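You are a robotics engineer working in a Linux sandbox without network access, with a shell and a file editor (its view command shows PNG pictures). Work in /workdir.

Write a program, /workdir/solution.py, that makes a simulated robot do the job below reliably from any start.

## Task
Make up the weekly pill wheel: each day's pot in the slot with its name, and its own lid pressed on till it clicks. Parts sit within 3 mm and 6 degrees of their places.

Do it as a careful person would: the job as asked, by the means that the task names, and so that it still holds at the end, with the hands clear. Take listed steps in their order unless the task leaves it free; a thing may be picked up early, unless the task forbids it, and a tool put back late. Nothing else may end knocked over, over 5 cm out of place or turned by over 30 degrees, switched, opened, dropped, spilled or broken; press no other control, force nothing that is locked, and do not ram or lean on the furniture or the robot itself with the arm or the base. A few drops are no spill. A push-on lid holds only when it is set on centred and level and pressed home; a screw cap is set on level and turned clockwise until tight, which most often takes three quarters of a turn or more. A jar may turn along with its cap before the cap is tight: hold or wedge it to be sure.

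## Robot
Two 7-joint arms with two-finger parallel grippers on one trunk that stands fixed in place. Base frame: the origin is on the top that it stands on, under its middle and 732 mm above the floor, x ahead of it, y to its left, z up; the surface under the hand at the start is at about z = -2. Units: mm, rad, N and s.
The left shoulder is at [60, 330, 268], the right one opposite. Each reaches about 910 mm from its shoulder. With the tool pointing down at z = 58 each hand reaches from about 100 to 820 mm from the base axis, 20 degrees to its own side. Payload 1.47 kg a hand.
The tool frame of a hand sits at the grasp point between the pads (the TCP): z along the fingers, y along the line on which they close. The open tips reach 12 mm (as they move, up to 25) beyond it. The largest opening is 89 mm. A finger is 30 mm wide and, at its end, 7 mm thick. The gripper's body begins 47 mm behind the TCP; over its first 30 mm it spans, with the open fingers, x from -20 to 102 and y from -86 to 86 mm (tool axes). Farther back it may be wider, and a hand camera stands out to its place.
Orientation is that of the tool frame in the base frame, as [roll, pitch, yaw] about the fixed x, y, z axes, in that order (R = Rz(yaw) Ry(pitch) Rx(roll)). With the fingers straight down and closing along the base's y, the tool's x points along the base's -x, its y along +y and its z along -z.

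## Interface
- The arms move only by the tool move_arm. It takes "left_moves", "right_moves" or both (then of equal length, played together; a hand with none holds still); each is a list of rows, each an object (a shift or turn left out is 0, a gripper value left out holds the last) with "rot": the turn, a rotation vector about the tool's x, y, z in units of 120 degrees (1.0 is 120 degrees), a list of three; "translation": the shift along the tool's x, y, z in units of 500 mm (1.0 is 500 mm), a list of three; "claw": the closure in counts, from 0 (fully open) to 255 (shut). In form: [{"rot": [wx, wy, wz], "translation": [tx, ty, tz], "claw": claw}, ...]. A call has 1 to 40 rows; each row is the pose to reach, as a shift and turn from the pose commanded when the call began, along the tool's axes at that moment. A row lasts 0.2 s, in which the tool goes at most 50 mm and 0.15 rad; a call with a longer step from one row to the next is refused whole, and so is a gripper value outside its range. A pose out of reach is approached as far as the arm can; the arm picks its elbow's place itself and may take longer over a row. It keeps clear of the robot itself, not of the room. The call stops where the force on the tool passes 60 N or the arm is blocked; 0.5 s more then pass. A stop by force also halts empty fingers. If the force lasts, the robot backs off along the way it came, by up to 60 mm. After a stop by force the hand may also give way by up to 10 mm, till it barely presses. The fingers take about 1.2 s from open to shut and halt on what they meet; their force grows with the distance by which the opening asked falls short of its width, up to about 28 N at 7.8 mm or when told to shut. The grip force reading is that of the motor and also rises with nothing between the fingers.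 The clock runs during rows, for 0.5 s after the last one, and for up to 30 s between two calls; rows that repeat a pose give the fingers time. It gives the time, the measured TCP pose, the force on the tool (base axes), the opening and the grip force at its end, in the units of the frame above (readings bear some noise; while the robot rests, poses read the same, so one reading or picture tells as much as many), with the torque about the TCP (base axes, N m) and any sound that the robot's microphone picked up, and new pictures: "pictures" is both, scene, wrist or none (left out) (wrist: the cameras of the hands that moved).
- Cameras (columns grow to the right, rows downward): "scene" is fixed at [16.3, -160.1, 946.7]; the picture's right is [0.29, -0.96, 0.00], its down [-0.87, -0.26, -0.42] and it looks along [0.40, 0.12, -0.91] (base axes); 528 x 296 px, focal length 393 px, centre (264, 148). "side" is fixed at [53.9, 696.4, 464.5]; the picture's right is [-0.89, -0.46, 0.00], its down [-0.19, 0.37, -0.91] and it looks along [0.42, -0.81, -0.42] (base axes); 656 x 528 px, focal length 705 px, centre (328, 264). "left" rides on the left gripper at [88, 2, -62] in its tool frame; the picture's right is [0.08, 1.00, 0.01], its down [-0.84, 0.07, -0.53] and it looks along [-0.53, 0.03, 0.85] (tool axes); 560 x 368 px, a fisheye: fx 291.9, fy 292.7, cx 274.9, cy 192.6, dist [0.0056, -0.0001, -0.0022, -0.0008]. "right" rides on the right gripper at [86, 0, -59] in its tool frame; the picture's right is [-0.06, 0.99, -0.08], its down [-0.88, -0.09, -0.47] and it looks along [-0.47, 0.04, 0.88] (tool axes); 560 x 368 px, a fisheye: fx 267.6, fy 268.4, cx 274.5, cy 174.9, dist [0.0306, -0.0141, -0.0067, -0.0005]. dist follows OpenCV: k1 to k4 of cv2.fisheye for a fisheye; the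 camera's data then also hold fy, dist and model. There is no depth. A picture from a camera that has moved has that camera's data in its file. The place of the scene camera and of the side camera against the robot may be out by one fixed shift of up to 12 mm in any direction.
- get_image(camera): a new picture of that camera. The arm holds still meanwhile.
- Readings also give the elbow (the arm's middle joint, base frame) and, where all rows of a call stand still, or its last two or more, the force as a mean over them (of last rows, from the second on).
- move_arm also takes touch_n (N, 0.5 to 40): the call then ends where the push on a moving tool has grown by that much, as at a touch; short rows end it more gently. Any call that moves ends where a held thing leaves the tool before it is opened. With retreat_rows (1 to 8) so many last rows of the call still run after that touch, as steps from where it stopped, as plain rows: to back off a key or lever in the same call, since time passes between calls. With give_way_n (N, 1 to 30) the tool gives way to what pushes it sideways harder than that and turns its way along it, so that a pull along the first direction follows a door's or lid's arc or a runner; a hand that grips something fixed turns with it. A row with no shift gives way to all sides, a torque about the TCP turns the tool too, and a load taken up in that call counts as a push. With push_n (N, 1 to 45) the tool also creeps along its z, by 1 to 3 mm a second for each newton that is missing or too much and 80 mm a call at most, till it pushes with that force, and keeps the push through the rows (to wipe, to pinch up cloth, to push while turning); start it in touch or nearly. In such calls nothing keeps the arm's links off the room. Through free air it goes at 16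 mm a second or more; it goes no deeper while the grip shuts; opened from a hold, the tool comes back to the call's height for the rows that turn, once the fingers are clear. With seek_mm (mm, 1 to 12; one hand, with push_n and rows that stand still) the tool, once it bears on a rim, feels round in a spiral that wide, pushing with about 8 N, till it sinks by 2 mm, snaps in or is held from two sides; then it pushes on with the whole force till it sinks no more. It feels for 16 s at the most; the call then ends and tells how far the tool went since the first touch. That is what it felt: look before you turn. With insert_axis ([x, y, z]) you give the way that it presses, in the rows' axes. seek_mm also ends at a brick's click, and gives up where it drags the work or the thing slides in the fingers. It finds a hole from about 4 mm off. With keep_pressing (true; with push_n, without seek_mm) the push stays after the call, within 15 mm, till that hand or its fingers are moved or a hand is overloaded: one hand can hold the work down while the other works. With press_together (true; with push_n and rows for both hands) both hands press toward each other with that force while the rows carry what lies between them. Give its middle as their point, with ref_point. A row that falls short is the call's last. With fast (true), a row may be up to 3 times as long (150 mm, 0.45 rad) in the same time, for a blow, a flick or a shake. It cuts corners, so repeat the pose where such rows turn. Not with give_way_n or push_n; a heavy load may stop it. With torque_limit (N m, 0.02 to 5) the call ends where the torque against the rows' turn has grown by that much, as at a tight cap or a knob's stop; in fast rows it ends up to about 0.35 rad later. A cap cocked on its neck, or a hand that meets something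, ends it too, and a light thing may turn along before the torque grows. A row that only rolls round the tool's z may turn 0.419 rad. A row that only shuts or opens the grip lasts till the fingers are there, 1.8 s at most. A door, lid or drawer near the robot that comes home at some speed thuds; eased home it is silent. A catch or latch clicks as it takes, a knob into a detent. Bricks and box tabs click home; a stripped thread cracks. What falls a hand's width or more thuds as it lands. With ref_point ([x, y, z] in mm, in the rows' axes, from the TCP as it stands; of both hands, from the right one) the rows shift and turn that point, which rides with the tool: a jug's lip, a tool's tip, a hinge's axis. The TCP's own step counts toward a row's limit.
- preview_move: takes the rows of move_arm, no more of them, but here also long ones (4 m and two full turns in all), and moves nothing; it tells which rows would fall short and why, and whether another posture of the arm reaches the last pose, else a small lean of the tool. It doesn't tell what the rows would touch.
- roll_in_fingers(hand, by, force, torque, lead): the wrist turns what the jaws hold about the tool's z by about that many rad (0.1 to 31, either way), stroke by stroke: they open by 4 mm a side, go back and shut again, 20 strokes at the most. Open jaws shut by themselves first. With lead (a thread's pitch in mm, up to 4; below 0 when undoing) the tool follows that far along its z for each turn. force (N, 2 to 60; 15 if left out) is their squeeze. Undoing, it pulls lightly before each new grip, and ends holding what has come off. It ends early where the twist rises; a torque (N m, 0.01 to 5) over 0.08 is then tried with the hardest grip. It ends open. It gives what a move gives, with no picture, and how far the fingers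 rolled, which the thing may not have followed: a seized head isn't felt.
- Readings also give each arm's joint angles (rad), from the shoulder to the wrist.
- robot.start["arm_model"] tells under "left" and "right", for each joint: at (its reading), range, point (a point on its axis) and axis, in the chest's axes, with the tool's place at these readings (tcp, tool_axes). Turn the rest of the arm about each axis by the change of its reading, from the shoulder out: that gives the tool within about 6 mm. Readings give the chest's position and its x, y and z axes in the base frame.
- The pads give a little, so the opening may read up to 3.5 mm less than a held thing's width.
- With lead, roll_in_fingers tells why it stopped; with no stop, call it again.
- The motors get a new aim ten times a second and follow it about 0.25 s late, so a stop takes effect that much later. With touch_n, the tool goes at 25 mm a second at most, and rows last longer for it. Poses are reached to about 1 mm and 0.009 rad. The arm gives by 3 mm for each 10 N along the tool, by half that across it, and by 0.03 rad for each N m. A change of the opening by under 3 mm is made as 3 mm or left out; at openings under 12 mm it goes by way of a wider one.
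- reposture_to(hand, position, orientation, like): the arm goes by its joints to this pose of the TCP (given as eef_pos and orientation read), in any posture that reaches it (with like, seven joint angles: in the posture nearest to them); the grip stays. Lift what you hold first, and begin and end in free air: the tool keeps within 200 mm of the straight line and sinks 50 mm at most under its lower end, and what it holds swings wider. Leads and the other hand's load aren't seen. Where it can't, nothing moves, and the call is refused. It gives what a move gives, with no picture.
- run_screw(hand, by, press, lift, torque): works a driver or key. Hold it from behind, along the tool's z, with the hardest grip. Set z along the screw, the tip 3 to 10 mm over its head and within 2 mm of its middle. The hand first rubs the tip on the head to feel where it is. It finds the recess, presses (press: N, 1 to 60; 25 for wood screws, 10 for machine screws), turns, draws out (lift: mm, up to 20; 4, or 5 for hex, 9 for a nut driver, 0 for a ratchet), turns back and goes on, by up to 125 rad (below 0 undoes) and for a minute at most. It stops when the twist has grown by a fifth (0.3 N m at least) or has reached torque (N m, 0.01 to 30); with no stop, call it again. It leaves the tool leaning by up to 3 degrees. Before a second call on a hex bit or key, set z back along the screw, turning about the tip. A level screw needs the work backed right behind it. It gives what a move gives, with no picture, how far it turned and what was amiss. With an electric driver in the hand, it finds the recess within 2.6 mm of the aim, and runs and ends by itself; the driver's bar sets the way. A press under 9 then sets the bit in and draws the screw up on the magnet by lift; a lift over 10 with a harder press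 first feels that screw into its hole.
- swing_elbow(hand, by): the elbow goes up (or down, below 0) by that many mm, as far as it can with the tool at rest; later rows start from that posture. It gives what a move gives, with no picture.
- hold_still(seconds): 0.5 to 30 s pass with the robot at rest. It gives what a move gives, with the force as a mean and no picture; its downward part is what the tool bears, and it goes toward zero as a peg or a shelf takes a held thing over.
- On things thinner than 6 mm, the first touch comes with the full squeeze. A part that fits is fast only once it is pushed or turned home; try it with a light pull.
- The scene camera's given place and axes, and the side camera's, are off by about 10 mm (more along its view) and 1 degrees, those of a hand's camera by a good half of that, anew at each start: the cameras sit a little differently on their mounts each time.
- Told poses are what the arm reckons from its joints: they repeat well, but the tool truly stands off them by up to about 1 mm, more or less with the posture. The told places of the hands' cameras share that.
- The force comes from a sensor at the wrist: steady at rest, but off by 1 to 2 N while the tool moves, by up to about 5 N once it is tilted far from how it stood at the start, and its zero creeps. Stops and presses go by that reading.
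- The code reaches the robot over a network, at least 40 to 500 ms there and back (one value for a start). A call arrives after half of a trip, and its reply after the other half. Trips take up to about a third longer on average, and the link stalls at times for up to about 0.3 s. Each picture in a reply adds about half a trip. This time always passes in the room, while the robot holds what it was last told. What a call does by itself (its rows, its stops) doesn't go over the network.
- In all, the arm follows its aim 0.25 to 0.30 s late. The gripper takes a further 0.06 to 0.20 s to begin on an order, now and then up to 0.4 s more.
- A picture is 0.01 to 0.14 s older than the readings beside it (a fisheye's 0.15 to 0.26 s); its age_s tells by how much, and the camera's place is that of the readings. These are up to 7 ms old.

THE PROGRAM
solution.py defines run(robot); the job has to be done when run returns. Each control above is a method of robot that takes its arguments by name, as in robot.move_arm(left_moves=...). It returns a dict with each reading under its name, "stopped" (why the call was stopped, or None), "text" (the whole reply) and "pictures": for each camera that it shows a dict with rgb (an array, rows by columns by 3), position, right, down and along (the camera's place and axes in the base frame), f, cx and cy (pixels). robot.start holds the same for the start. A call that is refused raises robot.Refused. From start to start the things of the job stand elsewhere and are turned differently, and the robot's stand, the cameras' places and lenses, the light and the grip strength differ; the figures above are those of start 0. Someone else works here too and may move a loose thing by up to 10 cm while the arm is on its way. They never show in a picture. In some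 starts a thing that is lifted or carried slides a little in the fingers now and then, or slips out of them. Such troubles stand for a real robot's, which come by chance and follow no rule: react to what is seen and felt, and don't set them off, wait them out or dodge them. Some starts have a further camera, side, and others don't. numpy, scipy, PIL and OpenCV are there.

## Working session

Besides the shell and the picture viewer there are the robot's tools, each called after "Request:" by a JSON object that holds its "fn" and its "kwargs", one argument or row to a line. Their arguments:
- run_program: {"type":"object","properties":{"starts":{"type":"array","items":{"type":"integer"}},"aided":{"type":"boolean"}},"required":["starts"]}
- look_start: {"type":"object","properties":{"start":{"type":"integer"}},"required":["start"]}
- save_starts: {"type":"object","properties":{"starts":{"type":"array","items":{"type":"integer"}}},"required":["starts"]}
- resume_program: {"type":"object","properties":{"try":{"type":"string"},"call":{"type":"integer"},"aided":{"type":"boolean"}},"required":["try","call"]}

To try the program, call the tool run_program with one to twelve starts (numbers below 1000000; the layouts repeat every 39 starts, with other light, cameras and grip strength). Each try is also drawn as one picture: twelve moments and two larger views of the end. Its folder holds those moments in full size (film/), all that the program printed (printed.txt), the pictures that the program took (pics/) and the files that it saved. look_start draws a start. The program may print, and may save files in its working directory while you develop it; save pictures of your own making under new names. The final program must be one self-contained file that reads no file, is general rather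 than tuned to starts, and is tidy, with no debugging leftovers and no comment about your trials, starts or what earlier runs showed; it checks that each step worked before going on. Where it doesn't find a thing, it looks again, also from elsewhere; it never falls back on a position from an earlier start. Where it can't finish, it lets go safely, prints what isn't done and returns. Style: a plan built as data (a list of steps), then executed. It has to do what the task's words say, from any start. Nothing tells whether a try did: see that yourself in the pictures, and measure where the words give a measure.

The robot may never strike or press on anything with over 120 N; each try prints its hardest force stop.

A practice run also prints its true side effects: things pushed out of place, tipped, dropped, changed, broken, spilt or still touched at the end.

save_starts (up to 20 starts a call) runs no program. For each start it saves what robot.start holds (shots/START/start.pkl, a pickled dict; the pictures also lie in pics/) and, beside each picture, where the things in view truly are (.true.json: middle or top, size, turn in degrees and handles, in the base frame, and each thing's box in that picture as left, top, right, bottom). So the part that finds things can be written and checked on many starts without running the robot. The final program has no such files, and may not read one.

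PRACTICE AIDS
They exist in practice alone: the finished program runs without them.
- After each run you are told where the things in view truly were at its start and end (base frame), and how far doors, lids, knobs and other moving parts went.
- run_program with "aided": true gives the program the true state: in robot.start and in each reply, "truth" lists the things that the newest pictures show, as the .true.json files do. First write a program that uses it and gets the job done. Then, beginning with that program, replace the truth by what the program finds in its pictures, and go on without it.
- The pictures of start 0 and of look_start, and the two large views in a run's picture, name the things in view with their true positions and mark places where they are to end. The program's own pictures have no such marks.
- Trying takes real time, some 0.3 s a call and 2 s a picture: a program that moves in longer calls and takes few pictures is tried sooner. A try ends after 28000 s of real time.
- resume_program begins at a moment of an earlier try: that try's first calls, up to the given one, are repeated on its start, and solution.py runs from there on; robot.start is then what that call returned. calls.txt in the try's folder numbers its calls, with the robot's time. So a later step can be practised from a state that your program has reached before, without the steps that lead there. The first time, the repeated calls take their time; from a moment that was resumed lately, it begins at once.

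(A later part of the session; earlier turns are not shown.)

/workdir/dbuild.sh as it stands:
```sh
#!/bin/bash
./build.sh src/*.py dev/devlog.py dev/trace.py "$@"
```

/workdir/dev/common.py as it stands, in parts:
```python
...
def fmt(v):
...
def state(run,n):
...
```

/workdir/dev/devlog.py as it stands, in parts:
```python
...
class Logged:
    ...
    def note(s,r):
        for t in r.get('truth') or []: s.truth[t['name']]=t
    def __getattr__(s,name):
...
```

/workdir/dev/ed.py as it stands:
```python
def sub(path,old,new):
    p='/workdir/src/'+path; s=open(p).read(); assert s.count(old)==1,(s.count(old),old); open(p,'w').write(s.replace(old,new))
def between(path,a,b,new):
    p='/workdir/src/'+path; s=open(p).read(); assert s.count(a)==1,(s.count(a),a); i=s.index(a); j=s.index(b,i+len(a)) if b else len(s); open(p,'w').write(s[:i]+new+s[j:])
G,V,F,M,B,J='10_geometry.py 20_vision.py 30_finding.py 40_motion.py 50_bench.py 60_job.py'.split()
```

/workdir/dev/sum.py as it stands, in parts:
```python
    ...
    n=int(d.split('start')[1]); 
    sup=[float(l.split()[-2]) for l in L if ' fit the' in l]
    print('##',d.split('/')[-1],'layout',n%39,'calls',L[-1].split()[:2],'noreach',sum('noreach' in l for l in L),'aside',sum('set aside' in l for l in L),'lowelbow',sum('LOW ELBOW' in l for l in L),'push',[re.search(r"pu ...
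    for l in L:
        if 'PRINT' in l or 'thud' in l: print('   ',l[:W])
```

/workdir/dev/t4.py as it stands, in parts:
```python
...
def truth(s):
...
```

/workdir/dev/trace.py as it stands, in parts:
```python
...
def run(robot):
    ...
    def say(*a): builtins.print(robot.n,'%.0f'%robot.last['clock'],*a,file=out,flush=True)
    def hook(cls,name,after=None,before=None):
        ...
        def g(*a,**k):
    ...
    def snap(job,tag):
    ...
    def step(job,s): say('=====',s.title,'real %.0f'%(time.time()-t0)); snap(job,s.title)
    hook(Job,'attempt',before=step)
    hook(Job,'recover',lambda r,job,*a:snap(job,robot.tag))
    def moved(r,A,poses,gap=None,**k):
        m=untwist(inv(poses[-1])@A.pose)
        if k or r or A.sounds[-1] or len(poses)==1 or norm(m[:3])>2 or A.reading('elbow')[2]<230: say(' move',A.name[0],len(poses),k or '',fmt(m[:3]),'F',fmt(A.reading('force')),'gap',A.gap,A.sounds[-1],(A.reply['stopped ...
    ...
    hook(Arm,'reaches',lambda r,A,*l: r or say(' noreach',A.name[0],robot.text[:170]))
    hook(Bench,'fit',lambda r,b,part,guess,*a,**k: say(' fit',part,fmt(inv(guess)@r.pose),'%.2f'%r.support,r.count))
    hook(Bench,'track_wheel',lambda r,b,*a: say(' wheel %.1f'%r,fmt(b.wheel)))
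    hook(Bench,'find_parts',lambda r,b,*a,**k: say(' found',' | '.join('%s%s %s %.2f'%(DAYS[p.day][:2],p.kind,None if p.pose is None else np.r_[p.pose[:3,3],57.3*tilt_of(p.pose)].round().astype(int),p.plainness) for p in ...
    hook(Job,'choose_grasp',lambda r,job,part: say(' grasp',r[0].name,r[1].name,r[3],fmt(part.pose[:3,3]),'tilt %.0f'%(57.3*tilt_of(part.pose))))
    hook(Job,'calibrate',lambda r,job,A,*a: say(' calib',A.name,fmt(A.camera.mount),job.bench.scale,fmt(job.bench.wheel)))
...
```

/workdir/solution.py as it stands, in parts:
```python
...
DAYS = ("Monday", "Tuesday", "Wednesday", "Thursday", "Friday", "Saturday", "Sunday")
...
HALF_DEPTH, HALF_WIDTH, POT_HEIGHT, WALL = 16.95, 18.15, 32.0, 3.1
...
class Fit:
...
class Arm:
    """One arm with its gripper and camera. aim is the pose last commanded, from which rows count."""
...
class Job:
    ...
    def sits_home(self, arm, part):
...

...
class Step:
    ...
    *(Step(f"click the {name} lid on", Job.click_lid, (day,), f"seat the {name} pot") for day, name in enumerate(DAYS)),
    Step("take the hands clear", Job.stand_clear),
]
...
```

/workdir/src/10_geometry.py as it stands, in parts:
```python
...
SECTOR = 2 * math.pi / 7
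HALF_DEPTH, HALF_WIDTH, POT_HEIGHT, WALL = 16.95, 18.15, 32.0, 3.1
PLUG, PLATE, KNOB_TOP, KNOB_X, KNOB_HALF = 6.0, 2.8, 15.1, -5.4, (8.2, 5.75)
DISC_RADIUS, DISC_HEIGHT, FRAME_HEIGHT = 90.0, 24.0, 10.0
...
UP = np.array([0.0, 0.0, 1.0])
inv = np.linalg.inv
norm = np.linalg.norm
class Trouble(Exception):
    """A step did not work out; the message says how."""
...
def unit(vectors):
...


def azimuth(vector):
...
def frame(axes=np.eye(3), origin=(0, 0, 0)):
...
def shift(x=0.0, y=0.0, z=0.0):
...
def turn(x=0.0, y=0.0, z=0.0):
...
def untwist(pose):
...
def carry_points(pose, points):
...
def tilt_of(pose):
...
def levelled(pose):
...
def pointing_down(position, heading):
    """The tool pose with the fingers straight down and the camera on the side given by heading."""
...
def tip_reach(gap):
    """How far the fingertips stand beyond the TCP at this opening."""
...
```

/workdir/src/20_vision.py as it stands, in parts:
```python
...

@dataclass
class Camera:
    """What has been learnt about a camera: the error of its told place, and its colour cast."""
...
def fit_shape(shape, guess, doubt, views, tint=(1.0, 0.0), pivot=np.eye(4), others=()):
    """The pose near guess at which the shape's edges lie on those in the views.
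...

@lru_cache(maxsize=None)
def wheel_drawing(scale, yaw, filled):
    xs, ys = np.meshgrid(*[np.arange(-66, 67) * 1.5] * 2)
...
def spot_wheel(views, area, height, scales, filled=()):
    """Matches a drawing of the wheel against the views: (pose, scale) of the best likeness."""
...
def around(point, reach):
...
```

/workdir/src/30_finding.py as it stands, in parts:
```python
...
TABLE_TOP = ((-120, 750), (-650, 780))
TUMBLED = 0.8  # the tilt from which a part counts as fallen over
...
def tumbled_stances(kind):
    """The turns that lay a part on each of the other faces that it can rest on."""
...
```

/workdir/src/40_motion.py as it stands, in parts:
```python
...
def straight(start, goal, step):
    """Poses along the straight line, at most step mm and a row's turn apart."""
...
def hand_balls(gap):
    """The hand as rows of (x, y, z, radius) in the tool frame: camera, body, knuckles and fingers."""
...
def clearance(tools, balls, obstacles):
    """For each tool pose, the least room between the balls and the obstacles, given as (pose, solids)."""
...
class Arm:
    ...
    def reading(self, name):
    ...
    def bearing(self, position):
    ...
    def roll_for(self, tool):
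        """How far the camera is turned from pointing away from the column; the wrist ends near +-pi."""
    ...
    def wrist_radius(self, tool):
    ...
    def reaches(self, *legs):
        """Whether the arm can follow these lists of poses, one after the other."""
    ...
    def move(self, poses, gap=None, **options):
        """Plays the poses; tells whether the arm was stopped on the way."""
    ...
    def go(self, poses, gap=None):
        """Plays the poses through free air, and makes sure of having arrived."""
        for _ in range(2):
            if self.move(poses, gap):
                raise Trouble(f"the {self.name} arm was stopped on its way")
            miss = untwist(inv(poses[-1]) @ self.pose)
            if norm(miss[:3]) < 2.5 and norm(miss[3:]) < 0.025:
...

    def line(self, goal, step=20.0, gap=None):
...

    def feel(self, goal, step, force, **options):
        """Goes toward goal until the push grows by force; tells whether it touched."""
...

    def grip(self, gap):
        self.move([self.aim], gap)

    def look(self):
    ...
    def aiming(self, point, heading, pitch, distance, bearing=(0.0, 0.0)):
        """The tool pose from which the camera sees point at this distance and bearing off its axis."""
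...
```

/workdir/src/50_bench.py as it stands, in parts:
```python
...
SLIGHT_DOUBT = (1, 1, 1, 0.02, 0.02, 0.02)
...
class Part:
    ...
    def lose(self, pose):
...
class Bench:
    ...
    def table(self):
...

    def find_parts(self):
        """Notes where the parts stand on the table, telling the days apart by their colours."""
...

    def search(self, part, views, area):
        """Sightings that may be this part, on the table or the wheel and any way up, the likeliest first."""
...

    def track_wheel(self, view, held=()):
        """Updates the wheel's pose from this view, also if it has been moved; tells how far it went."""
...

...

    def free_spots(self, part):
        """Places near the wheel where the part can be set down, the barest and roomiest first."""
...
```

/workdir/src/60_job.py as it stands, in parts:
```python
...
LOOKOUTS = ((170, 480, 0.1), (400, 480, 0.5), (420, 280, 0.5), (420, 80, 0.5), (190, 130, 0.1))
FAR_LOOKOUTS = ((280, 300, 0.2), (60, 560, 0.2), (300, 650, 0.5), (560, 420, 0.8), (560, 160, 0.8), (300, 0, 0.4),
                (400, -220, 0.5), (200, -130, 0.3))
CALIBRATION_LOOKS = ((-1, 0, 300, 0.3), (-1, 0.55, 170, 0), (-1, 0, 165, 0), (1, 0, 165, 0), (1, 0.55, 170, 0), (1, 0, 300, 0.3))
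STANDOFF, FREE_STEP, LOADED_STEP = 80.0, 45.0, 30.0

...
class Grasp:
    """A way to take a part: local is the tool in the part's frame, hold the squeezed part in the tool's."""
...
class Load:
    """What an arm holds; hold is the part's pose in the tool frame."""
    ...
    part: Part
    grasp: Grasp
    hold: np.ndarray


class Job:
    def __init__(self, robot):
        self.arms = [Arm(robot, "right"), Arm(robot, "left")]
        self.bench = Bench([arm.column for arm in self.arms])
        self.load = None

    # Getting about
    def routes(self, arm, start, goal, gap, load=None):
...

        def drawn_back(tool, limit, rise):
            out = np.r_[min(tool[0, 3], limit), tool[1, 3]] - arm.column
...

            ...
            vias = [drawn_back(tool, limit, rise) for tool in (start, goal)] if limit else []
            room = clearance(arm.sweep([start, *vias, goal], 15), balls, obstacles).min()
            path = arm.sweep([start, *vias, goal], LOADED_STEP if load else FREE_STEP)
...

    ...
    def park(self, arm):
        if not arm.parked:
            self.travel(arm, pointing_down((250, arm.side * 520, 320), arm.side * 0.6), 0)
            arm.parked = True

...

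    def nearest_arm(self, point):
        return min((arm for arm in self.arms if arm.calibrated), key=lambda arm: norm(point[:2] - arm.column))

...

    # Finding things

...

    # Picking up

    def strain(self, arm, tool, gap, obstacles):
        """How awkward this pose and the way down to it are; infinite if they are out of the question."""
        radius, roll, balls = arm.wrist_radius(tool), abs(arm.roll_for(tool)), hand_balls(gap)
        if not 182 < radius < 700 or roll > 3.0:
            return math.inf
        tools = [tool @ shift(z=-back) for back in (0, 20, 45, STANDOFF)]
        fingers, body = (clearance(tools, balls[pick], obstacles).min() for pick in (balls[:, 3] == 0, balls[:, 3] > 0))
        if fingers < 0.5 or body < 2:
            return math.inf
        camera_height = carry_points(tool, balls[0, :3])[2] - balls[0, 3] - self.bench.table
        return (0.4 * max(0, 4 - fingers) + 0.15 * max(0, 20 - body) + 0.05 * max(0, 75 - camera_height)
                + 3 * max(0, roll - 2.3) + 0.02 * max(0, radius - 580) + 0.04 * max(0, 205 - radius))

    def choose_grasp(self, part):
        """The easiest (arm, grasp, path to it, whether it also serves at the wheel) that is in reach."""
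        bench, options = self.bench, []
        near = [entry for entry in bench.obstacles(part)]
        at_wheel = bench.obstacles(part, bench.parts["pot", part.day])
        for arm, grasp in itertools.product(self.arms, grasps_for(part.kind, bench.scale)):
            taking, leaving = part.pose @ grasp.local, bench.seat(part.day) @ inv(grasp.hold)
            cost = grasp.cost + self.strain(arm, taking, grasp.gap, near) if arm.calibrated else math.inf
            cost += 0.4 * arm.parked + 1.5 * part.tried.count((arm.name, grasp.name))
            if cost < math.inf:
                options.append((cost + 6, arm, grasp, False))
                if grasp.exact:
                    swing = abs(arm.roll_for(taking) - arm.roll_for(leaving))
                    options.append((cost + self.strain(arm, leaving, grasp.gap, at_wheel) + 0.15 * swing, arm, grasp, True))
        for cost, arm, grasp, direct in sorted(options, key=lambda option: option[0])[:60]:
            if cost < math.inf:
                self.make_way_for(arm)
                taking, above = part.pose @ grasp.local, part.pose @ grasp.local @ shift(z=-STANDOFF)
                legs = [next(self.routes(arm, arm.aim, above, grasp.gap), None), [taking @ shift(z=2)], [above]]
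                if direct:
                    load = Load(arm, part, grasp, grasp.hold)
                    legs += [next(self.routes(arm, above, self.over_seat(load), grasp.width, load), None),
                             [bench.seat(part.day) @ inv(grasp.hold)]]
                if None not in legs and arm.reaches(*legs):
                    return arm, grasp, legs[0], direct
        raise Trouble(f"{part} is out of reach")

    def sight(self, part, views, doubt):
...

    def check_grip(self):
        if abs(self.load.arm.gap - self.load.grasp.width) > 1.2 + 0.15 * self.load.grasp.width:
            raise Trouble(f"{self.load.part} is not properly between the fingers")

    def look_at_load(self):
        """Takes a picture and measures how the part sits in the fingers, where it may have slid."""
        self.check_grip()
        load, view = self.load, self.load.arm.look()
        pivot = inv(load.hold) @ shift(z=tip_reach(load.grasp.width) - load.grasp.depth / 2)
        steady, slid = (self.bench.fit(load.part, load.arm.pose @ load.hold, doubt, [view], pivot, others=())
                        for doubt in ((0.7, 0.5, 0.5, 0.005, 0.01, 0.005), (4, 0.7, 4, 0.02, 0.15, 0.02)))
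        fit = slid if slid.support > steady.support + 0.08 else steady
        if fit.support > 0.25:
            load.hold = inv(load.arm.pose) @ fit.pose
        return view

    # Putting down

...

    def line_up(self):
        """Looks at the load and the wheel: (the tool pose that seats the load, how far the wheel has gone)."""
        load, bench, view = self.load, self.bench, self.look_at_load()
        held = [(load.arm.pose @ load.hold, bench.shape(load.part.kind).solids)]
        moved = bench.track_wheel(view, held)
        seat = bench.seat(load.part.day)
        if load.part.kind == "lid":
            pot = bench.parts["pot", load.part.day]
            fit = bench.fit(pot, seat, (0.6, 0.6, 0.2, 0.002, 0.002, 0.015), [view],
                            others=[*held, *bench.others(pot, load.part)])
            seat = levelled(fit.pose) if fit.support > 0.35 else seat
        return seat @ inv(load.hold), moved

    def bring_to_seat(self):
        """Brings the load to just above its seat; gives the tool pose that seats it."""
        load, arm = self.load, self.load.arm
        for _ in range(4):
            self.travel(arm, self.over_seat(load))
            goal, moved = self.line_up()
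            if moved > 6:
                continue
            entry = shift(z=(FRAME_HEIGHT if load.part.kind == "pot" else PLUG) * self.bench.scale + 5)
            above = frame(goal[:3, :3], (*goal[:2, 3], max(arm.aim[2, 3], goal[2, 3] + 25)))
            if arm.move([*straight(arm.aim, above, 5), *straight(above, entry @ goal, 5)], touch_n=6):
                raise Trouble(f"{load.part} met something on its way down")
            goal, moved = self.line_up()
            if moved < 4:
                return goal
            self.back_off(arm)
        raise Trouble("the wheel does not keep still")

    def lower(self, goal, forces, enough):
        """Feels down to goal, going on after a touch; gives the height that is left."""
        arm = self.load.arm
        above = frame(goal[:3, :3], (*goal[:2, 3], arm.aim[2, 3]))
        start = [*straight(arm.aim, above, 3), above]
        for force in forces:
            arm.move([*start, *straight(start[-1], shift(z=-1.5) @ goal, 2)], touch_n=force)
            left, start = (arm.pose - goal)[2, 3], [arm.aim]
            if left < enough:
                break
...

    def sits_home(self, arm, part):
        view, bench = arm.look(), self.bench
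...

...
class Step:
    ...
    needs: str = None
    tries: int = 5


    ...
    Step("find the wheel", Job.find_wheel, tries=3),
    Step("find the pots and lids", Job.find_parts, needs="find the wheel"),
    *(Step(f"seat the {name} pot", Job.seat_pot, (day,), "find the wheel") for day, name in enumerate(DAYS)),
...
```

```bash
cd /workdir/dev && python3 - <<'E'
from ed import *
# ---- motion
between(M,'    def feel(self','    def grip(self','''    def tidy_posture(self):
        """Untwists the arm, whose elbow drifts round in the course of the work."""
        joints, pose = self.reading("joint angles"), self.pose
        if abs(joints[2]) > 0.9:
            like = [-self.bearing(pose[:3, 3]), -0.8, 0, 2.4, 0, 1.3, self.roll_sense * self.roll_for(pose)]
            try:
                self.reply = self.robot.reposture_to(hand=self.name, position=pose[:3, 3].tolist(), like=like,
                                                     orientation=self.reading("orientation").tolist())
                self.aim = self.pose
            except self.robot.Refused:
                pass

''')
sub(M,'''            if self.move(poses, gap):
                raise Trouble(f"the {self.name} arm was stopped on its way")
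''','''            if self.move(poses, gap):
                raise Trouble(f"the arm was stopped: {self.reply['stopped']}")
''')
# ---- bench
between(B,'    def track_wheel','    def free_spots','''    def track_wheel(self, views, held=()):
        """Updates the wheel's pose, also if it has been moved; tells how far it went, or None if it is not seen."""
        def fit_at(guess, doubt):
            contents = [(guess @ inv(self.wheel) @ self.seat(part.day), self.shape(part.kind).solids)
                        for part in self.parts.values() if part.home]
            return fit_shape(self.shape("wheel"), guess, doubt, views, others=[*contents, *held])

        fit = fit_at(self.wheel, (2, 2, 0.6, 0.002, 0.002, 0.025))
        if fit.support < 0.55:
            filled = tuple(day for day in range(7) if self.parts["pot", day].home)
            guess, _ = spot_wheel(views, around(self.wheel[:3, 3], 240), self.wheel[2, 3], [self.scale], filled)
            fit = max(fit, fit_at(guess, (4, 4, 0.6, 0.002, 0.002, 0.05)), key=lambda fit: fit.support)
        if fit.support < 0.42 or fit.count < 40:
            return None
        moved = norm((fit.pose - self.wheel)[:2] @ (60, 0, 0, 1))
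        self.wheel = levelled(fit.pose)
        return moved

''')
# ---- grasps
between(J,'@lru_cache(maxsize=None)\ndef grasps_for','@dataclass\nclass Load','''def lowest_point(tool, gap):
    return carry_points(tool, hand_balls(gap)[:, :3])[:, 2].min()


@lru_cache(maxsize=None)
def grasps_for(kind, scale):
    """A pot is taken by its long wall, which leaves its neighbours room, or round its body; a lid by its knob."""
    leans = [*itertools.product((0, -0.15, 0.15, -0.3, 0.3), (0, -0.15, 0.15, -0.3, 0.3, -0.45, 0.45, -0.6, 0.6))]
    if kind == "pot":
        grips = [("wall", (HALF_DEPTH - WALL / 2, 0), math.pi / 2, WALL, 3.4, 15, leans[:1]),
                 ("body", (0, 0), math.pi / 2, 2 * HALF_DEPTH, 10, 22, leans),
                 ("corners", (HALF_DEPTH - 3, 0), 0, LONG_SIDE, 8, 22, leans[:9])]
    else:
        grips = [(name, (KNOB_X, KNOB_TOP), heading, 2 * half, 7, KNOB_TOP - PLATE - 1.5, leans)
                 for name, heading, half in (("sides", 0, KNOB_HALF[1]), ("ends", math.pi / 2, KNOB_HALF[0]))]
    grasps = []
    for (name, (x, top), heading, width, spare, depth, ways), flip in itertools.product(grips, (0, 1)):
        for across, along in ways:
            gap, middle = width * scale + spare + depth * abs(across), shift(x * scale, 0, (top - depth / 3) * scale)
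            square = middle @ pointing_down((0, 0, 0), heading + flip * math.pi) @ turn(y=along)
            axes = square @ turn(x=across)
            advance = shift(z=((top - depth) * scale - lowest_point(axes, gap)) / axes[2, 2])
            cost = 25 * abs(across) + 8 * abs(along) + {"ends": 0.3, "corners": 2}.get(name, 0)
            grasps.append(Grasp((name, flip, across, along), axes @ advance, inv(square @ advance), width * scale, gap,
                                depth * scale, cost, width < 20 and across == along == 0))
    return grasps


def righting_grasps(shape, scale, pose):
    """Grasps round a part that has fallen over; the more they come from its top, the less they cost."""
    body, (low, high) = shape.solids[0], np.percentile(carry_points(pose, shape.corners)[:, 2], (0, 100))
    grips = [("body", 0, 0, 2 * HALF_DEPTH * scale, 0), ("corners", 1, (HALF_DEPTH - 2) * scale, LONG_SIDE * scale, 3)]
    for (name, axis, x, width, cost), sign, along in itertools.product(grips, (-1, 1), np.arange(-7, 8) * 0.15):
        closing, gap = sign * pose[:3, axis], width + 8
        if abs(closing[2]) < 0.7:
            down = unit(closing * closing[2] - UP)
            middle = carry_points(pose, (x, 0, (body.bottom + body.top) / 2))
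            axes = frame(np.c_[np.cross(closing, down), closing, down], middle) @ turn(y=along)
            tool = axes @ shift(z=min(12 - tip_reach(gap), (low + 1 - lowest_point(axes, gap)) / axes[2, 2]))
            local, depth = inv(pose) @ tool, min(30, (lowest_point(tool, gap) - high) / axes[2, 2])
            if carry_points(inv(tool), middle)[2] < tip_reach(gap) + 3:
                yield Grasp((name, sign, along), local, inv(local), width, gap, depth,
                            cost + 12 * (math.pi - tilt_of(local)), False)


''')
sub(G,"PLUG, PLATE, KNOB_TOP","LONG_SIDE = 2 * (HALF_WIDTH + HALF_DEPTH * math.tan(SECTOR / 2))\nPLUG, PLATE, KNOB_TOP")
# ---- getting about
between(J,'        def drawn_back(','            room = clearance(arm.sweep','''        def drawn_in(tool, near, far, rise):
            out = np.r_[np.clip(tool[0, 3], near, far), tool[1, 3]] - arm.column
            return frame(tool[:3, :3], (*(arm.column + unit(out) * np.clip(norm(out), 240, 580)), tool[2, 3] + rise))

        needed, tight = min(14, *clearance([start, goal], balls, obstacles)) - 3, []
        for detour in (None, *DETOURS):
            vias = [drawn_in(tool, *detour) for tool in (start, goal)] if detour else []
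''')
sub(J,"STANDOFF, FREE_STEP","""DETOURS = ((-200, 900, 20), (220, 400, 20), (250, 320, 20), (-200, 900, 70), (220, 400, 70), (260, 260, 70), (240, 400, 200))
STANDOFF, FREE_STEP""")
sub(J,'''            self.travel(arm, pointing_down((250, arm.side * 520, 320), arm.side * 0.6), 0)
''','''            self.travel(arm, pointing_down((250, arm.side * 520, 340), arm.side * 0.6), 0)
            arm.tidy_posture()
''')
between(J,'    def nearest_arm','    # Finding things','''    def arms_for(self, point):
        """The arms whose cameras can be trusted, the one that is best placed for this point first."""
        return sorted((arm for arm in self.arms if arm.calibrated), key=lambda arm: abs(norm(point[:2] - arm.column) - 380))

    def look_over(self, point, distance):
        """Two views of the point from different sides."""
        views = {}
        for arm in [self.load.arm] if self.load else self.arms_for(point):
            pitch = np.interp(norm(point[:2] - arm.column), (150, 400, 650), (0, 0.45, 0.8))
            for more, side in itertools.product((0, 0.35, -0.3), (-1, 1)):
                if side not in views:
                    tool = arm.aiming(point, arm.bearing(point) + 0.4 * side, pitch + more, distance, (0.3 * side, -0.1))
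                    views.update((side, view) for view in self.look_from(arm, [tool]))
        return list(views.values())

''')
between(J,'    def find_parts(self):','    # Picking up','''    def follow_wheel(self, view, held):
        """Checks where the wheel stands, looking round for it if need be; tells whether it is still in place."""
        moved = self.bench.track_wheel([view], held)
        if moved is None:
            views = self.look_over(self.bench.wheel[:3, 3], 300)
            if not views or self.bench.track_wheel(views) is None:
                raise Trouble("the wheel cannot be found")
        return moved is not None and moved < 6

    def find_parts(self):
        self.bench.find_parts()
        for part in self.bench.parts.values():
            if part.pose is None:
                self.find_in(part, self.bench.views, TABLE_TOP)

    def find_in(self, part, views, area):
        """Looks for the part in these views, and goes closer if in doubt; tells whether it was found."""
        for seen in self.bench.search(part, views, area)[:2] if views else ():
            place = seen.pose[:3, 3]
            if seen.support < 0.55 or tilt_of(seen.pose) > TUMBLED:
                closer = self.look_over(place, 200)
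                seen = next(iter(self.bench.search(part, closer, around(place, 70))), None) if closer else seen
            if seen and seen.support > 0.4:
                part.pose = seen.pose
                return True
        return False

    def find_again(self, part):
        """Looks for a part that has gone: round the place where it was last, then all over the table."""
        if part.last_place is not None:
            place = np.r_[part.last_place[:2], self.bench.table + 20]
            if self.find_in(part, self.look_over(place, 260), around(place, 180)):
                return
        for lookouts, arm in itertools.product((LOOKOUTS, FAR_LOOKOUTS), self.arms):
            if arm.calibrated and self.find_in(part, self.look_out(arm, lookouts), TABLE_TOP):
                return
        raise Trouble(f"{part} cannot be found")

''')
between(J,'    def strain(self','    def check_grip','''    def strain(self, arm, tool, gap, obstacles):
        """How awkward this pose and the way down to it are; infinite if they are out of the question."""
        radius, roll, balls = arm.wrist_radius(tool), abs(arm.roll_for(tool)), hand_balls(gap)
        knuckles = carry_points(tool, [(0, side * (gap / 2 + 23), -40) for side in (-1, 1)])[:, :2]
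        if not 182 < radius < 700 or roll > 3.0 or min(norm(knuckles - each.column, axis=1).min() for each in self.arms) < 104:
            return math.inf
        tools = [tool @ shift(z=-back) for back in (0, 20, 45, STANDOFF)]
        fingers, body = (clearance(tools, balls[pick], obstacles).min() for pick in (balls[:, 3] == 0, balls[:, 3] > 0))
        if fingers < 0 or body < 2:
            return math.inf
        camera_height = carry_points(tool, balls[0, :3])[2] - balls[0, 3] - self.bench.table
        return (0.4 * max(0, 4 - fingers) + 0.15 * max(0, 20 - body) + 0.05 * max(0, 75 - camera_height)
                + 3 * max(0, roll - 2.3) + 0.02 * max(0, radius - 580) + 0.05 * max(0, 215 - radius))

    def choose_grasp(self, part):
        """The easiest (arm, grasp, path to it, whether it also serves at the wheel) that is in reach."""
        bench, options, shape = self.bench, [], self.bench.shape(part.kind)
        pose = shift(z=max(0, bench.table - carry_points(part.pose, shape.corners)[:, 2].min())) @ part.pose
        tumbled = tilt_of(pose) > TUMBLED
        grasps = righting_grasps(shape, bench.scale, pose) if tumbled else grasps_for(part.kind, bench.scale)
        near, at_wheel = bench.obstacles(part), bench.obstacles(part, bench.parts["pot", part.day])
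        for arm, grasp in itertools.product(self.arms_for(pose[:3, 3]), grasps):
            taking, leaving = pose @ grasp.local, bench.seat(part.day) @ inv(grasp.hold)
            cost = grasp.cost + self.strain(arm, taking, grasp.gap, near)
            cost += 0.4 * arm.parked + 1.5 * part.tried.count((arm.name, grasp.name)) ** 2
            if cost < math.inf:
                options.append((cost + 6, arm, grasp, False))
                if grasp.exact:
                    swing = abs(arm.roll_for(taking) - arm.roll_for(leaving))
                    options.append((cost + self.strain(arm, leaving, grasp.gap, at_wheel) + 0.15 * swing, arm, grasp, True))
        for cost, arm, grasp, direct in sorted(options, key=lambda option: option[0])[:60]:
            if cost < math.inf:
                self.make_way_for(arm)
                taking, above = pose @ grasp.local, pose @ grasp.local @ shift(z=-STANDOFF)
                legs = [next(self.routes(arm, arm.aim, above, grasp.gap), None), [taking @ shift(z=4)], [above]]
                if direct:
                    load = Load(arm, part, grasp, grasp.hold)
                    legs += [next(self.routes(arm, above, self.over_seat(load), grasp.width, load), None),
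                             [bench.seat(part.day) @ inv(grasp.hold)]]
                if None not in legs and arm.reaches(*legs):
                    return arm, grasp, legs[0], direct
        part.lose(pose)
        self.stand_clear()
        raise Trouble(f"{part} is out of reach")

    def sight(self, part, views, doubt):
        """Refines the pose of a loose part, and makes sure that the last view still shows it there."""
        fit = self.bench.fit(part, part.pose, doubt, views)
        latest = self.bench.fit(part, fit.pose, SLIGHT_DOUBT, views[-1:]) if len(views) > 1 else fit
        if fit.support < 0.38 or latest.support < 0.28 or norm((fit.pose - part.pose)[:3, 3]) > 12:
            part.lose(part.pose)
            raise Trouble(f"{part} is not where it was seen")
        part.pose = fit.pose

    def pick_up(self, part):
        """Takes the part; tells whether it can go to the wheel in this grasp."""
        if part.pose is None:
            self.find_again(part)
        arm, grasp, path, direct = self.choose_grasp(part)
        part.tried.append((arm.name, grasp.name))
        arm.go(path, grasp.gap)
        views = [arm.look()]
        self.sight(part, views, (2.5, 2.5, 1.5, 0.06, 0.06, 0.06))
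        arm.line(part.pose @ grasp.local @ shift(z=-grasp.depth - 14), 15)
        self.sight(part, [*views, arm.look()], (1.5, 1.5, 1.5, 0.05, 0.05, 0.04))
        taking = part.pose @ grasp.local
        entry = taking @ shift(z=-grasp.depth - 6)
        arm.move([*straight(arm.aim, entry, 4), entry, *straight(entry, taking, 4)], touch_n=4)
        if -(inv(taking) @ arm.pose)[2, 3] > 0.35 * grasp.depth:
            raise Trouble(f"the fingers did not get down round {part}")
        arm.grip(0)
        if abs(arm.gap - grasp.width) > 1.2 + 0.15 * grasp.width:
            arm.grip(grasp.gap)
            raise Trouble(f"the fingers did not get hold of {part}")
        self.load = Load(arm, part, grasp, inv(arm.pose) @ taking @ grasp.hold)
        arm.line(arm.aim @ shift(z=-STANDOFF), 16)
        self.check_grip()
        return direct

''')
between(J,'    def check_grip','    # Putting down','''    def check_grip(self):
        if not self.load.is_held():
            raise Trouble(f"{self.load.part} has slipped out of the fingers")

    def look_at_load(self):
        """Takes a picture and measures how the part sits in the fingers, in which it may have slid down."""
        self.check_grip()
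        load, view = self.load, self.load.arm.look()
        pivot = inv(load.pose) @ shift(*carry_points(load.arm.pose, (0, 0, tip_reach(load.grasp.width))))
        steady, slid = (self.bench.fit(load.part, shift(z=-drop) @ load.pose, doubt, [view], pivot) for drop, doubt in (
            (0, (0.5, 0.5, 0.6, 0.006, 0.006, 0.01)), (3, (0.5, 0.5, 2, 0.01, 0.01, 0.01))))
        fit = slid if slid.support > steady.support + 0.12 else steady
        if fit.support > 0.25 and norm((fit.pose - load.pose)[:2, 3]) < 2.5:
            load.hold = inv(load.arm.pose) @ fit.pose
        return view

''')
sub(J,'''    grasp: Grasp
    hold: np.ndarray
''','''    grasp: Grasp
    hold: np.ndarray

    @property
    def pose(self):
        return self.arm.pose @ self.hold

    def is_held(self):
        return self.arm.gap > 0.5 * self.grasp.width and "left the tool" not in str(self.arm.reply["stopped"])
''')
between(J,'    def line_up(self','    def sits_home','''    def line_up(self):
        """Brings the load over its seat and looks at both; gives the tool pose that seats the load."""
        load, bench = self.load, self.bench
        for _ in range(4):
            self.travel(load.arm, self.over_seat(load))
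            view = self.look_at_load()
            held = [(load.pose, bench.shape(load.part.kind).solids)]
            if self.follow_wheel(view, held):
                seat = bench.seat(load.part.day)
                if load.part.kind == "lid":
                    doubt = (0.6, 0.6, 0.2, 0.002, 0.002, 0.015)
                    fit = bench.fit(bench.parts["pot", load.part.day], seat, doubt, [view], held=held)
                    seat = levelled(fit.pose) if fit.support > 0.35 else seat
                return seat @ inv(load.hold)
        raise Trouble("the wheel does not keep still")

    def lower(self, goal, forces, enough):
        """Feels down to goal, going on harder after a touch that comes too early; gives the height that is left."""
        arm, entry = self.load.arm, shift(z=FRAME_HEIGHT + 3) @ goal
        above = frame(goal[:3, :3], (*goal[:2, 3], arm.aim[2, 3]))
        start = [*straight(arm.aim, above, 3), *straight(above, entry, 5), entry]
        for force in forces:
            touched = arm.move([*start, *straight(start[-1], shift(z=-4) @ goal, 2)], touch_n=force)
            self.check_grip()
            if not touched:
                raise Trouble(f"there is nothing under {self.load.part}")
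            left, start = (arm.pose - goal)[2, 3], [arm.aim]
            if not enough < left < FRAME_HEIGHT + 4:
                break
        return left

    def let_go(self):
        load, self.load = self.load, None
        load.part.pose = load.pose
        load.arm.grip(load.grasp.gap)
        self.back_off(load.arm)

    def back_off(self, arm):
        """Draws the hand back along its fingers, and on up until it is above everything on the table."""
        top, pose = self.bench.table + (150 if self.load else 135), arm.pose
        if pose[2, 3] < top - 5:
            back = pose @ shift(z=-min(STANDOFF, top - pose[2, 3]))
            arm.move([*straight(arm.aim, back, 14), *straight(back, shift(z=top - back[2, 3]) @ back, 20)])

    def settings(self, load):
        """(cost, tool pose) for setting the load down on free spots, as upright as the hand's lean allows."""
        bench, corners = self.bench, self.bench.shape(load.part.kind).corners
        taker, facing = self.arms_for(bench.wheel[:3, 3])[0], azimuth(bench.seat(load.part.day)[:, 0])
        spots = [spot for spot in bench.free_spots(load.part) if 240 < norm(spot[:2] - taker.column) < 600]
        for yaw in np.arange(-4, 4) * math.pi / 4:
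            upright = turn(z=facing + yaw) @ inv(load.hold)
            lean, axis = math.pi - tilt_of(upright), unit(np.cross(UP, upright[:3, 2]))
            for tilt in {max(0, lean - limit) for limit in (0.7, 0.9, 1.1)}:
                tool = turn(*axis * tilt) @ upright
                tool = shift(z=-carry_points(tool @ load.hold, corners)[:, 2].min()) @ tool
                for rank, spot in enumerate(spots):
                    way = norm(spot[:2] - load.pose[:2, 3])
                    yield 30 * tilt + 0.2 * rank + 0.2 * abs(yaw) + way / 300, shift(*spot) @ tool

    def set_aside(self):
        """Sets the load down on the table, where it is easy to take again."""
        load, arm, obstacles = self.load, self.load.arm, self.bench.obstacles(self.load.part)
        self.look_at_load()
        options = [(cost + self.strain(arm, shift(z=3) @ tool, load.grasp.gap, obstacles), tool)
                   for cost, tool in self.settings(load)]
        for cost, tool in sorted(options, key=lambda option: option[0])[:30]:
            path = cost < math.inf and next(self.routes(arm, arm.aim, shift(z=65) @ tool, arm.gap, load), None)
            if path and arm.reaches(path, [tool]):
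                arm.go(path)
                return self.set_down(tool)
        raise Trouble(f"there is no room to set {load.part} down")

    def set_down(self, tool):
        arm, low = self.load.arm, shift(z=12) @ tool
        arm.move([*straight(arm.aim, low, 5), *straight(low, shift(z=-5) @ tool, 2)], touch_n=3)
        self.check_grip()
        self.let_go()

    def take(self, part):
        """Gets the part into a hand in a grasp that serves at the wheel."""
        for _ in range(5):
            if self.load is None and self.pick_up(part):
                return
            self.set_aside()
            part.tried.clear()
        raise Trouble(f"{part} cannot be taken in a way that serves at the wheel")

''')
between(J,'    def sits_home','@dataclass\nclass Step','''    def inspect(self, arm, part):
        """Looks at a part that has just been let go at its seat; it is home if it is seen there."""
        view, bench = arm.look(), self.bench
        self.follow_wheel(view, [(bench.seat(part.day), bench.shape(part.kind).solids)])
        seat = bench.seat(part.day)
        for views in ([view], None):
            fit = bench.fit(part, seat, (1.5, 1.5, 2, 0.04, 0.04, 0.04), views or self.look_over(seat[:3, 3], 220) or [view])
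            off = untwist(inv(seat) @ fit.pose)
            if fit.support > 0.3 and norm(off[:3]) < 2.8 and norm(off[3:]) < 0.09:
                part.home = True
                return
        part.lose(seat)
        raise Trouble(f"{part} does not sit in its place")

    def seat_pot(self, day):
        pot = self.bench.parts["pot", day]
        self.take(pot)
        arm = self.load.arm
        if self.lower(self.line_up(), (4, 7, 10, 12), 1.8) > 4.5:
            raise Trouble(f"{pot} did not go down into its slot")
        self.let_go()
        self.inspect(arm, pot)

    def click_lid(self, day):
        lid = self.bench.parts["lid", day]
        self.take(lid)
        arm, goal = self.load.arm, self.line_up()
        arm.sounds.clear()
        if self.lower(goal, (4, 7), 3.6) > 4.5:
            raise Trouble(f"{lid} did not go into the pot's mouth")
        for force in (12, 24, 36, 45, 45):
            if force == 12 or "snap" not in " ".join(arm.sounds):
                arm.move([arm.aim] * 5, push_n=force)
        arm.move(straight(arm.aim, arm.pose, 4))
        if "snap" not in " ".join(arm.sounds):
            raise Trouble(f"{lid} did not click")
        self.let_go()
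        lid.home = True

    # Carrying out the plan

    def recover(self):
        """After trouble: notes what has slipped out of the fingers, and raises the hands."""
        load = self.load
        if load and not load.is_held():
            pose = load.pose
            self.let_go()
            load.part.lose(pose)
        if self.bench.wheel is not None:
            for arm in self.arms:
                self.back_off(arm)

    def attempt(self, step):
        for _ in range(step.tries):
            try:
                self.recover()
                step.action(self, *step.details)
                return True
            except Trouble as trouble:
                print(f"Trying to {step.title}: {trouble}")
        return False

    def stand_clear(self):
        if self.load:
            try:
                self.set_aside()
            except Trouble:
                self.set_down(frame(self.load.arm.aim[:3, :3], (*self.load.arm.aim[:2, 3], self.bench.table + 25)))
        for arm in self.arms:
            self.park(arm)


''')
sub(J,"    tries: int = 5","    tries: int = 9")
sub(J,'Job.find_parts, needs="find the wheel")','Job.find_parts, needs="find the wheel", tries=2)')
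E
grep -n "recover\|nearest_arm\|plainness\|sits_home" ../src/*.py
```

```text
../src/60_job.py:475:    def recover(self):
../src/60_job.py:489:                self.recover()
```

```bash
cd /workdir/dev && python3 - <<'E'
from ed import *
sub(J,'''            touched = arm.move([*start, *straight(start[-1], shift(z=-4) @ goal, 2)], touch_n=force)
            self.check_grip()
            if not touched:''','''            touched = arm.move([*start, *straight(start[-1], shift(z=-6) @ goal, 2)], touch_n=force)
            self.check_grip()
            if not touched and arm.push < 2.5:''')
between(J,'    def inspect(self','    def seat_pot','''    def sits_home(self, part, views):
        seat = self.bench.seat(part.day)
        fit = self.bench.fit(part, seat, (1.5, 1.5, 2, 0.04, 0.04, 0.04), views) if views else Fit(seat)
        off = untwist(inv(seat) @ fit.pose)
        return fit.support > 0.28 and norm(off[:3]) < 2.8 and norm(off[3:]) < 0.09

''')
sub(J,'''        self.inspect(arm, pot)
''','''        view = arm.look()
        self.follow_wheel(view, [(pot.pose, self.bench.shape("pot").solids)])
        pot.home = self.sits_home(pot, [view]) or self.sits_home(pot, self.look_over(self.bench.seat(day)[:3, 3], 220))
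        if not pot.home:
            pot.lose(pot.pose)
            raise Trouble(f"{pot} does not sit in its slot")
''')
sub(J,'''    # Carrying out the plan
''','''    def look_wheel_over(self):
        views = self.look_over(self.bench.wheel[:3, 3] + POT_HEIGHT * UP, 200)
        if not views or self.bench.track_wheel(views) is None:
            raise Trouble("the wheel is not seen clearly")
        lids = [self.bench.parts["lid", day] for day in range(7)]
        for lid in lids:
            if lid.home and not self.sits_home(lid, views):
                raise Trouble(f"{lid} has clicked, but is not seen in its place")

    # Carrying out the plan
''')
sub(J,'''    Step("take the hands clear"''','''    Step("check the finished wheel", Job.look_wheel_over, needs="find the wheel", tries=2),
    Step("take the hands clear"''')
s=open('trace.py').read()
a=s.index("    hook(Bench,'fit'"); b=s.index("    hook(Job,'choose_grasp'")
s=s[:a]+'''    def true_pose(b,part):
        t=robot.truth.get('%s %s'%(DAYS[part.day].lower(),part.kind))
        if t and t['n']==robot.n: return shift(*t['centre'])@turn(z=math.radians(t['yaw']-90))@shift(z=(16 if part.kind=='pot' else -4.55)*b.scale)
    def fitted(r,b,part,guess,*a,**k):
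        t=true_pose(b,part)
        say(' fit',part,fmt(inv(guess)@r.pose),'%.2f'%r.support,r.count,*(() if t is None else ('err',(r.pose-t)[:3,3].round(1))))
    hook(Bench,'fit',fitted)
    hook(Bench,'track_wheel',lambda r,b,*a: say(' wheel',r and round(r,1),fmt(b.wheel)))
    def brief(pose): return None if pose is None else ' '.join(map(str,np.r_[pose[:3,3],57.3*tilt_of(pose)].round().astype(int)))
    hook(Bench,'find_parts',lambda r,b,*a,**k: say(' found',' | '.join('%s%s %s'%(DAYS[p.day][:2],p.kind,brief(p.pose)) for p in b.parts.values())))
    hook(Bench,'search',lambda r,b,part,v,a: say(' search',part,len(v),[(brief(s.pose),round(s.support,2)) for s in r[:4]]))
    hook(Arm,'tidy_posture',lambda r,A: say(' posture',A.name,A.reading('joint angles').round(1)),lambda A: abs(A.reading('joint angles')[2])>.9 and say(' twisted',A.name,A.reading('joint angles').round(1)))
'''+s[b:]
s=s.replace("    hook(Job,'recover',lambda r,job,*a:snap(job,robot.tag))\n","    hook(Job,'recover',lambda r,job,*a:snap(job,robot.tag))\n    globals()['say']=say\n")
open('trace.py','w').write(s)
s=open('devlog.py').read().replace("s.truth[t['name']]=t","s.truth[t['name']]=dict(t,n=s.n)"); open('devlog.py','w').write(s)
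s=open('sum.py').read().replace("    sup=[float(l.split()[-2]) for l in L if ' fit the' in l]\n","").replace("if 'PRINT' in l or 'thud' in l","if ' search' in l"); open('sum.py','w').write(s)
E
cd .. && ./dbuild.sh && python3 -m pyflakes solution.py 2>/dev/null | head; python3 -c "
import json,glob; d=json.load(open(glob.glob('shots/0/pics/*side.true.json')[0])); print([t for t in (d if isinstance(d,list) else d['things']) if 'wednesday pot' in t['name']])"
cat > dev/t15.py <<'E'
from common import *
class FA:
    def __init__(s,y): s.column=np.array([60.,y]); s.calibrated=True; s.parked=False; s.name='right' if y<0 else 'left'
    bearing=Arm.bearing; roll_for=Arm.roll_for; wrist_radius=Arm.wrist_radius
b,s=state('011_start88',300); job=Job.__new__(Job); job.bench=b; job.arms=[FA(-330),FA(330)]
for kind in ('pot','lid'):
    sh=b.shape(kind)
    for st in tumbled_stances(kind):
        out=[]
        for yaw in (0,1.5,3,4.5):
            P=turn(z=yaw)@st; P=shift(300,280,b.table-carry_points(P,sh.corners)[:,2].min())@P
            O=sorted([(g.cost+job.strain(a,P@g.local,g.gap,b.obstacles()),g) for a in job.arms for g in righting_grasps(sh,b.scale,P)],key=lambda o:o[0])
            out.append('%s %.2f phi %.0f'%(O[0][1].name[0],O[0][1].name[2],180-57.3*tilt_of(O[0][1].local)) if O and O[0][0]<1e9 else None)
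        print(kind,round(57.3*tilt_of(st)),out)
E
cd dev; python3 t15.py
```

```text
[{'name': 'wednesday pot', 'centre': [503.0, 254.0, 17.0], 'size': [53.0, 34.0, 32.0], 'yaw': 76.0, 'tilt': 14, 'foot_top_z': [-2.0, 37.0], 'box': [119, 392, 175, 441]}]
pot 90 ['corners 1.05 phi 30', 'corners 1.05 phi 30', 'corners 0.45 phi 64', 'corners 0.90 phi 38']
pot 90 ['body 0.45 phi 64', 'body 0.45 phi 64', 'body 0.30 phi 73', 'body 0.45 phi 64']
pot 90 ['body -0.45 phi 64', 'body 0.15 phi 99', 'body 0.45 phi 64', 'body 0.45 phi 64']
pot 180 ['body 1.05 phi 120', 'corners 1.05 phi 120', 'body 1.05 phi 120', 'corners 1.05 phi 120']
pot 90 ['corners -0.15 phi 81', 'corners 0.15 phi 81', 'corners 0.15 phi 81', 'corners 0.15 phi 81']
lid 105 ['corners 1.05 phi 45', 'corners 1.05 phi 45', 'corners 0.30 phi 88', 'corners 0.75 phi 62']
lid 113 ['body 0.45 phi 90', 'body 0.45 phi 90', 'body 0.30 phi 98', 'body 0.45 phi 90']
lid 113 ['body 0.45 phi 90', 'body 0.00 phi 115', 'body 0.45 phi 90', 'body 0.45 phi 90']
lid 149 ['body 1.05 phi 89', 'body 1.05 phi 89', 'body 0.30 phi 132', 'body 0.45 phi 123']
lid 180 ['body 1.05 phi 120', 'corners 1.05 phi 120', 'body 1.05 phi 120', 'corners 1.05 phi 120']
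lid 149 ['body 1.05 phi 89', 'body 1.05 phi 89', 'body 0.30 phi 132', 'body 0.45 phi 123']
lid 139 ['corners -0.15 phi 130', 'corners 0.15 phi 130', 'corners 0.15 phi 130', 'corners 0.15 phi 130']
```

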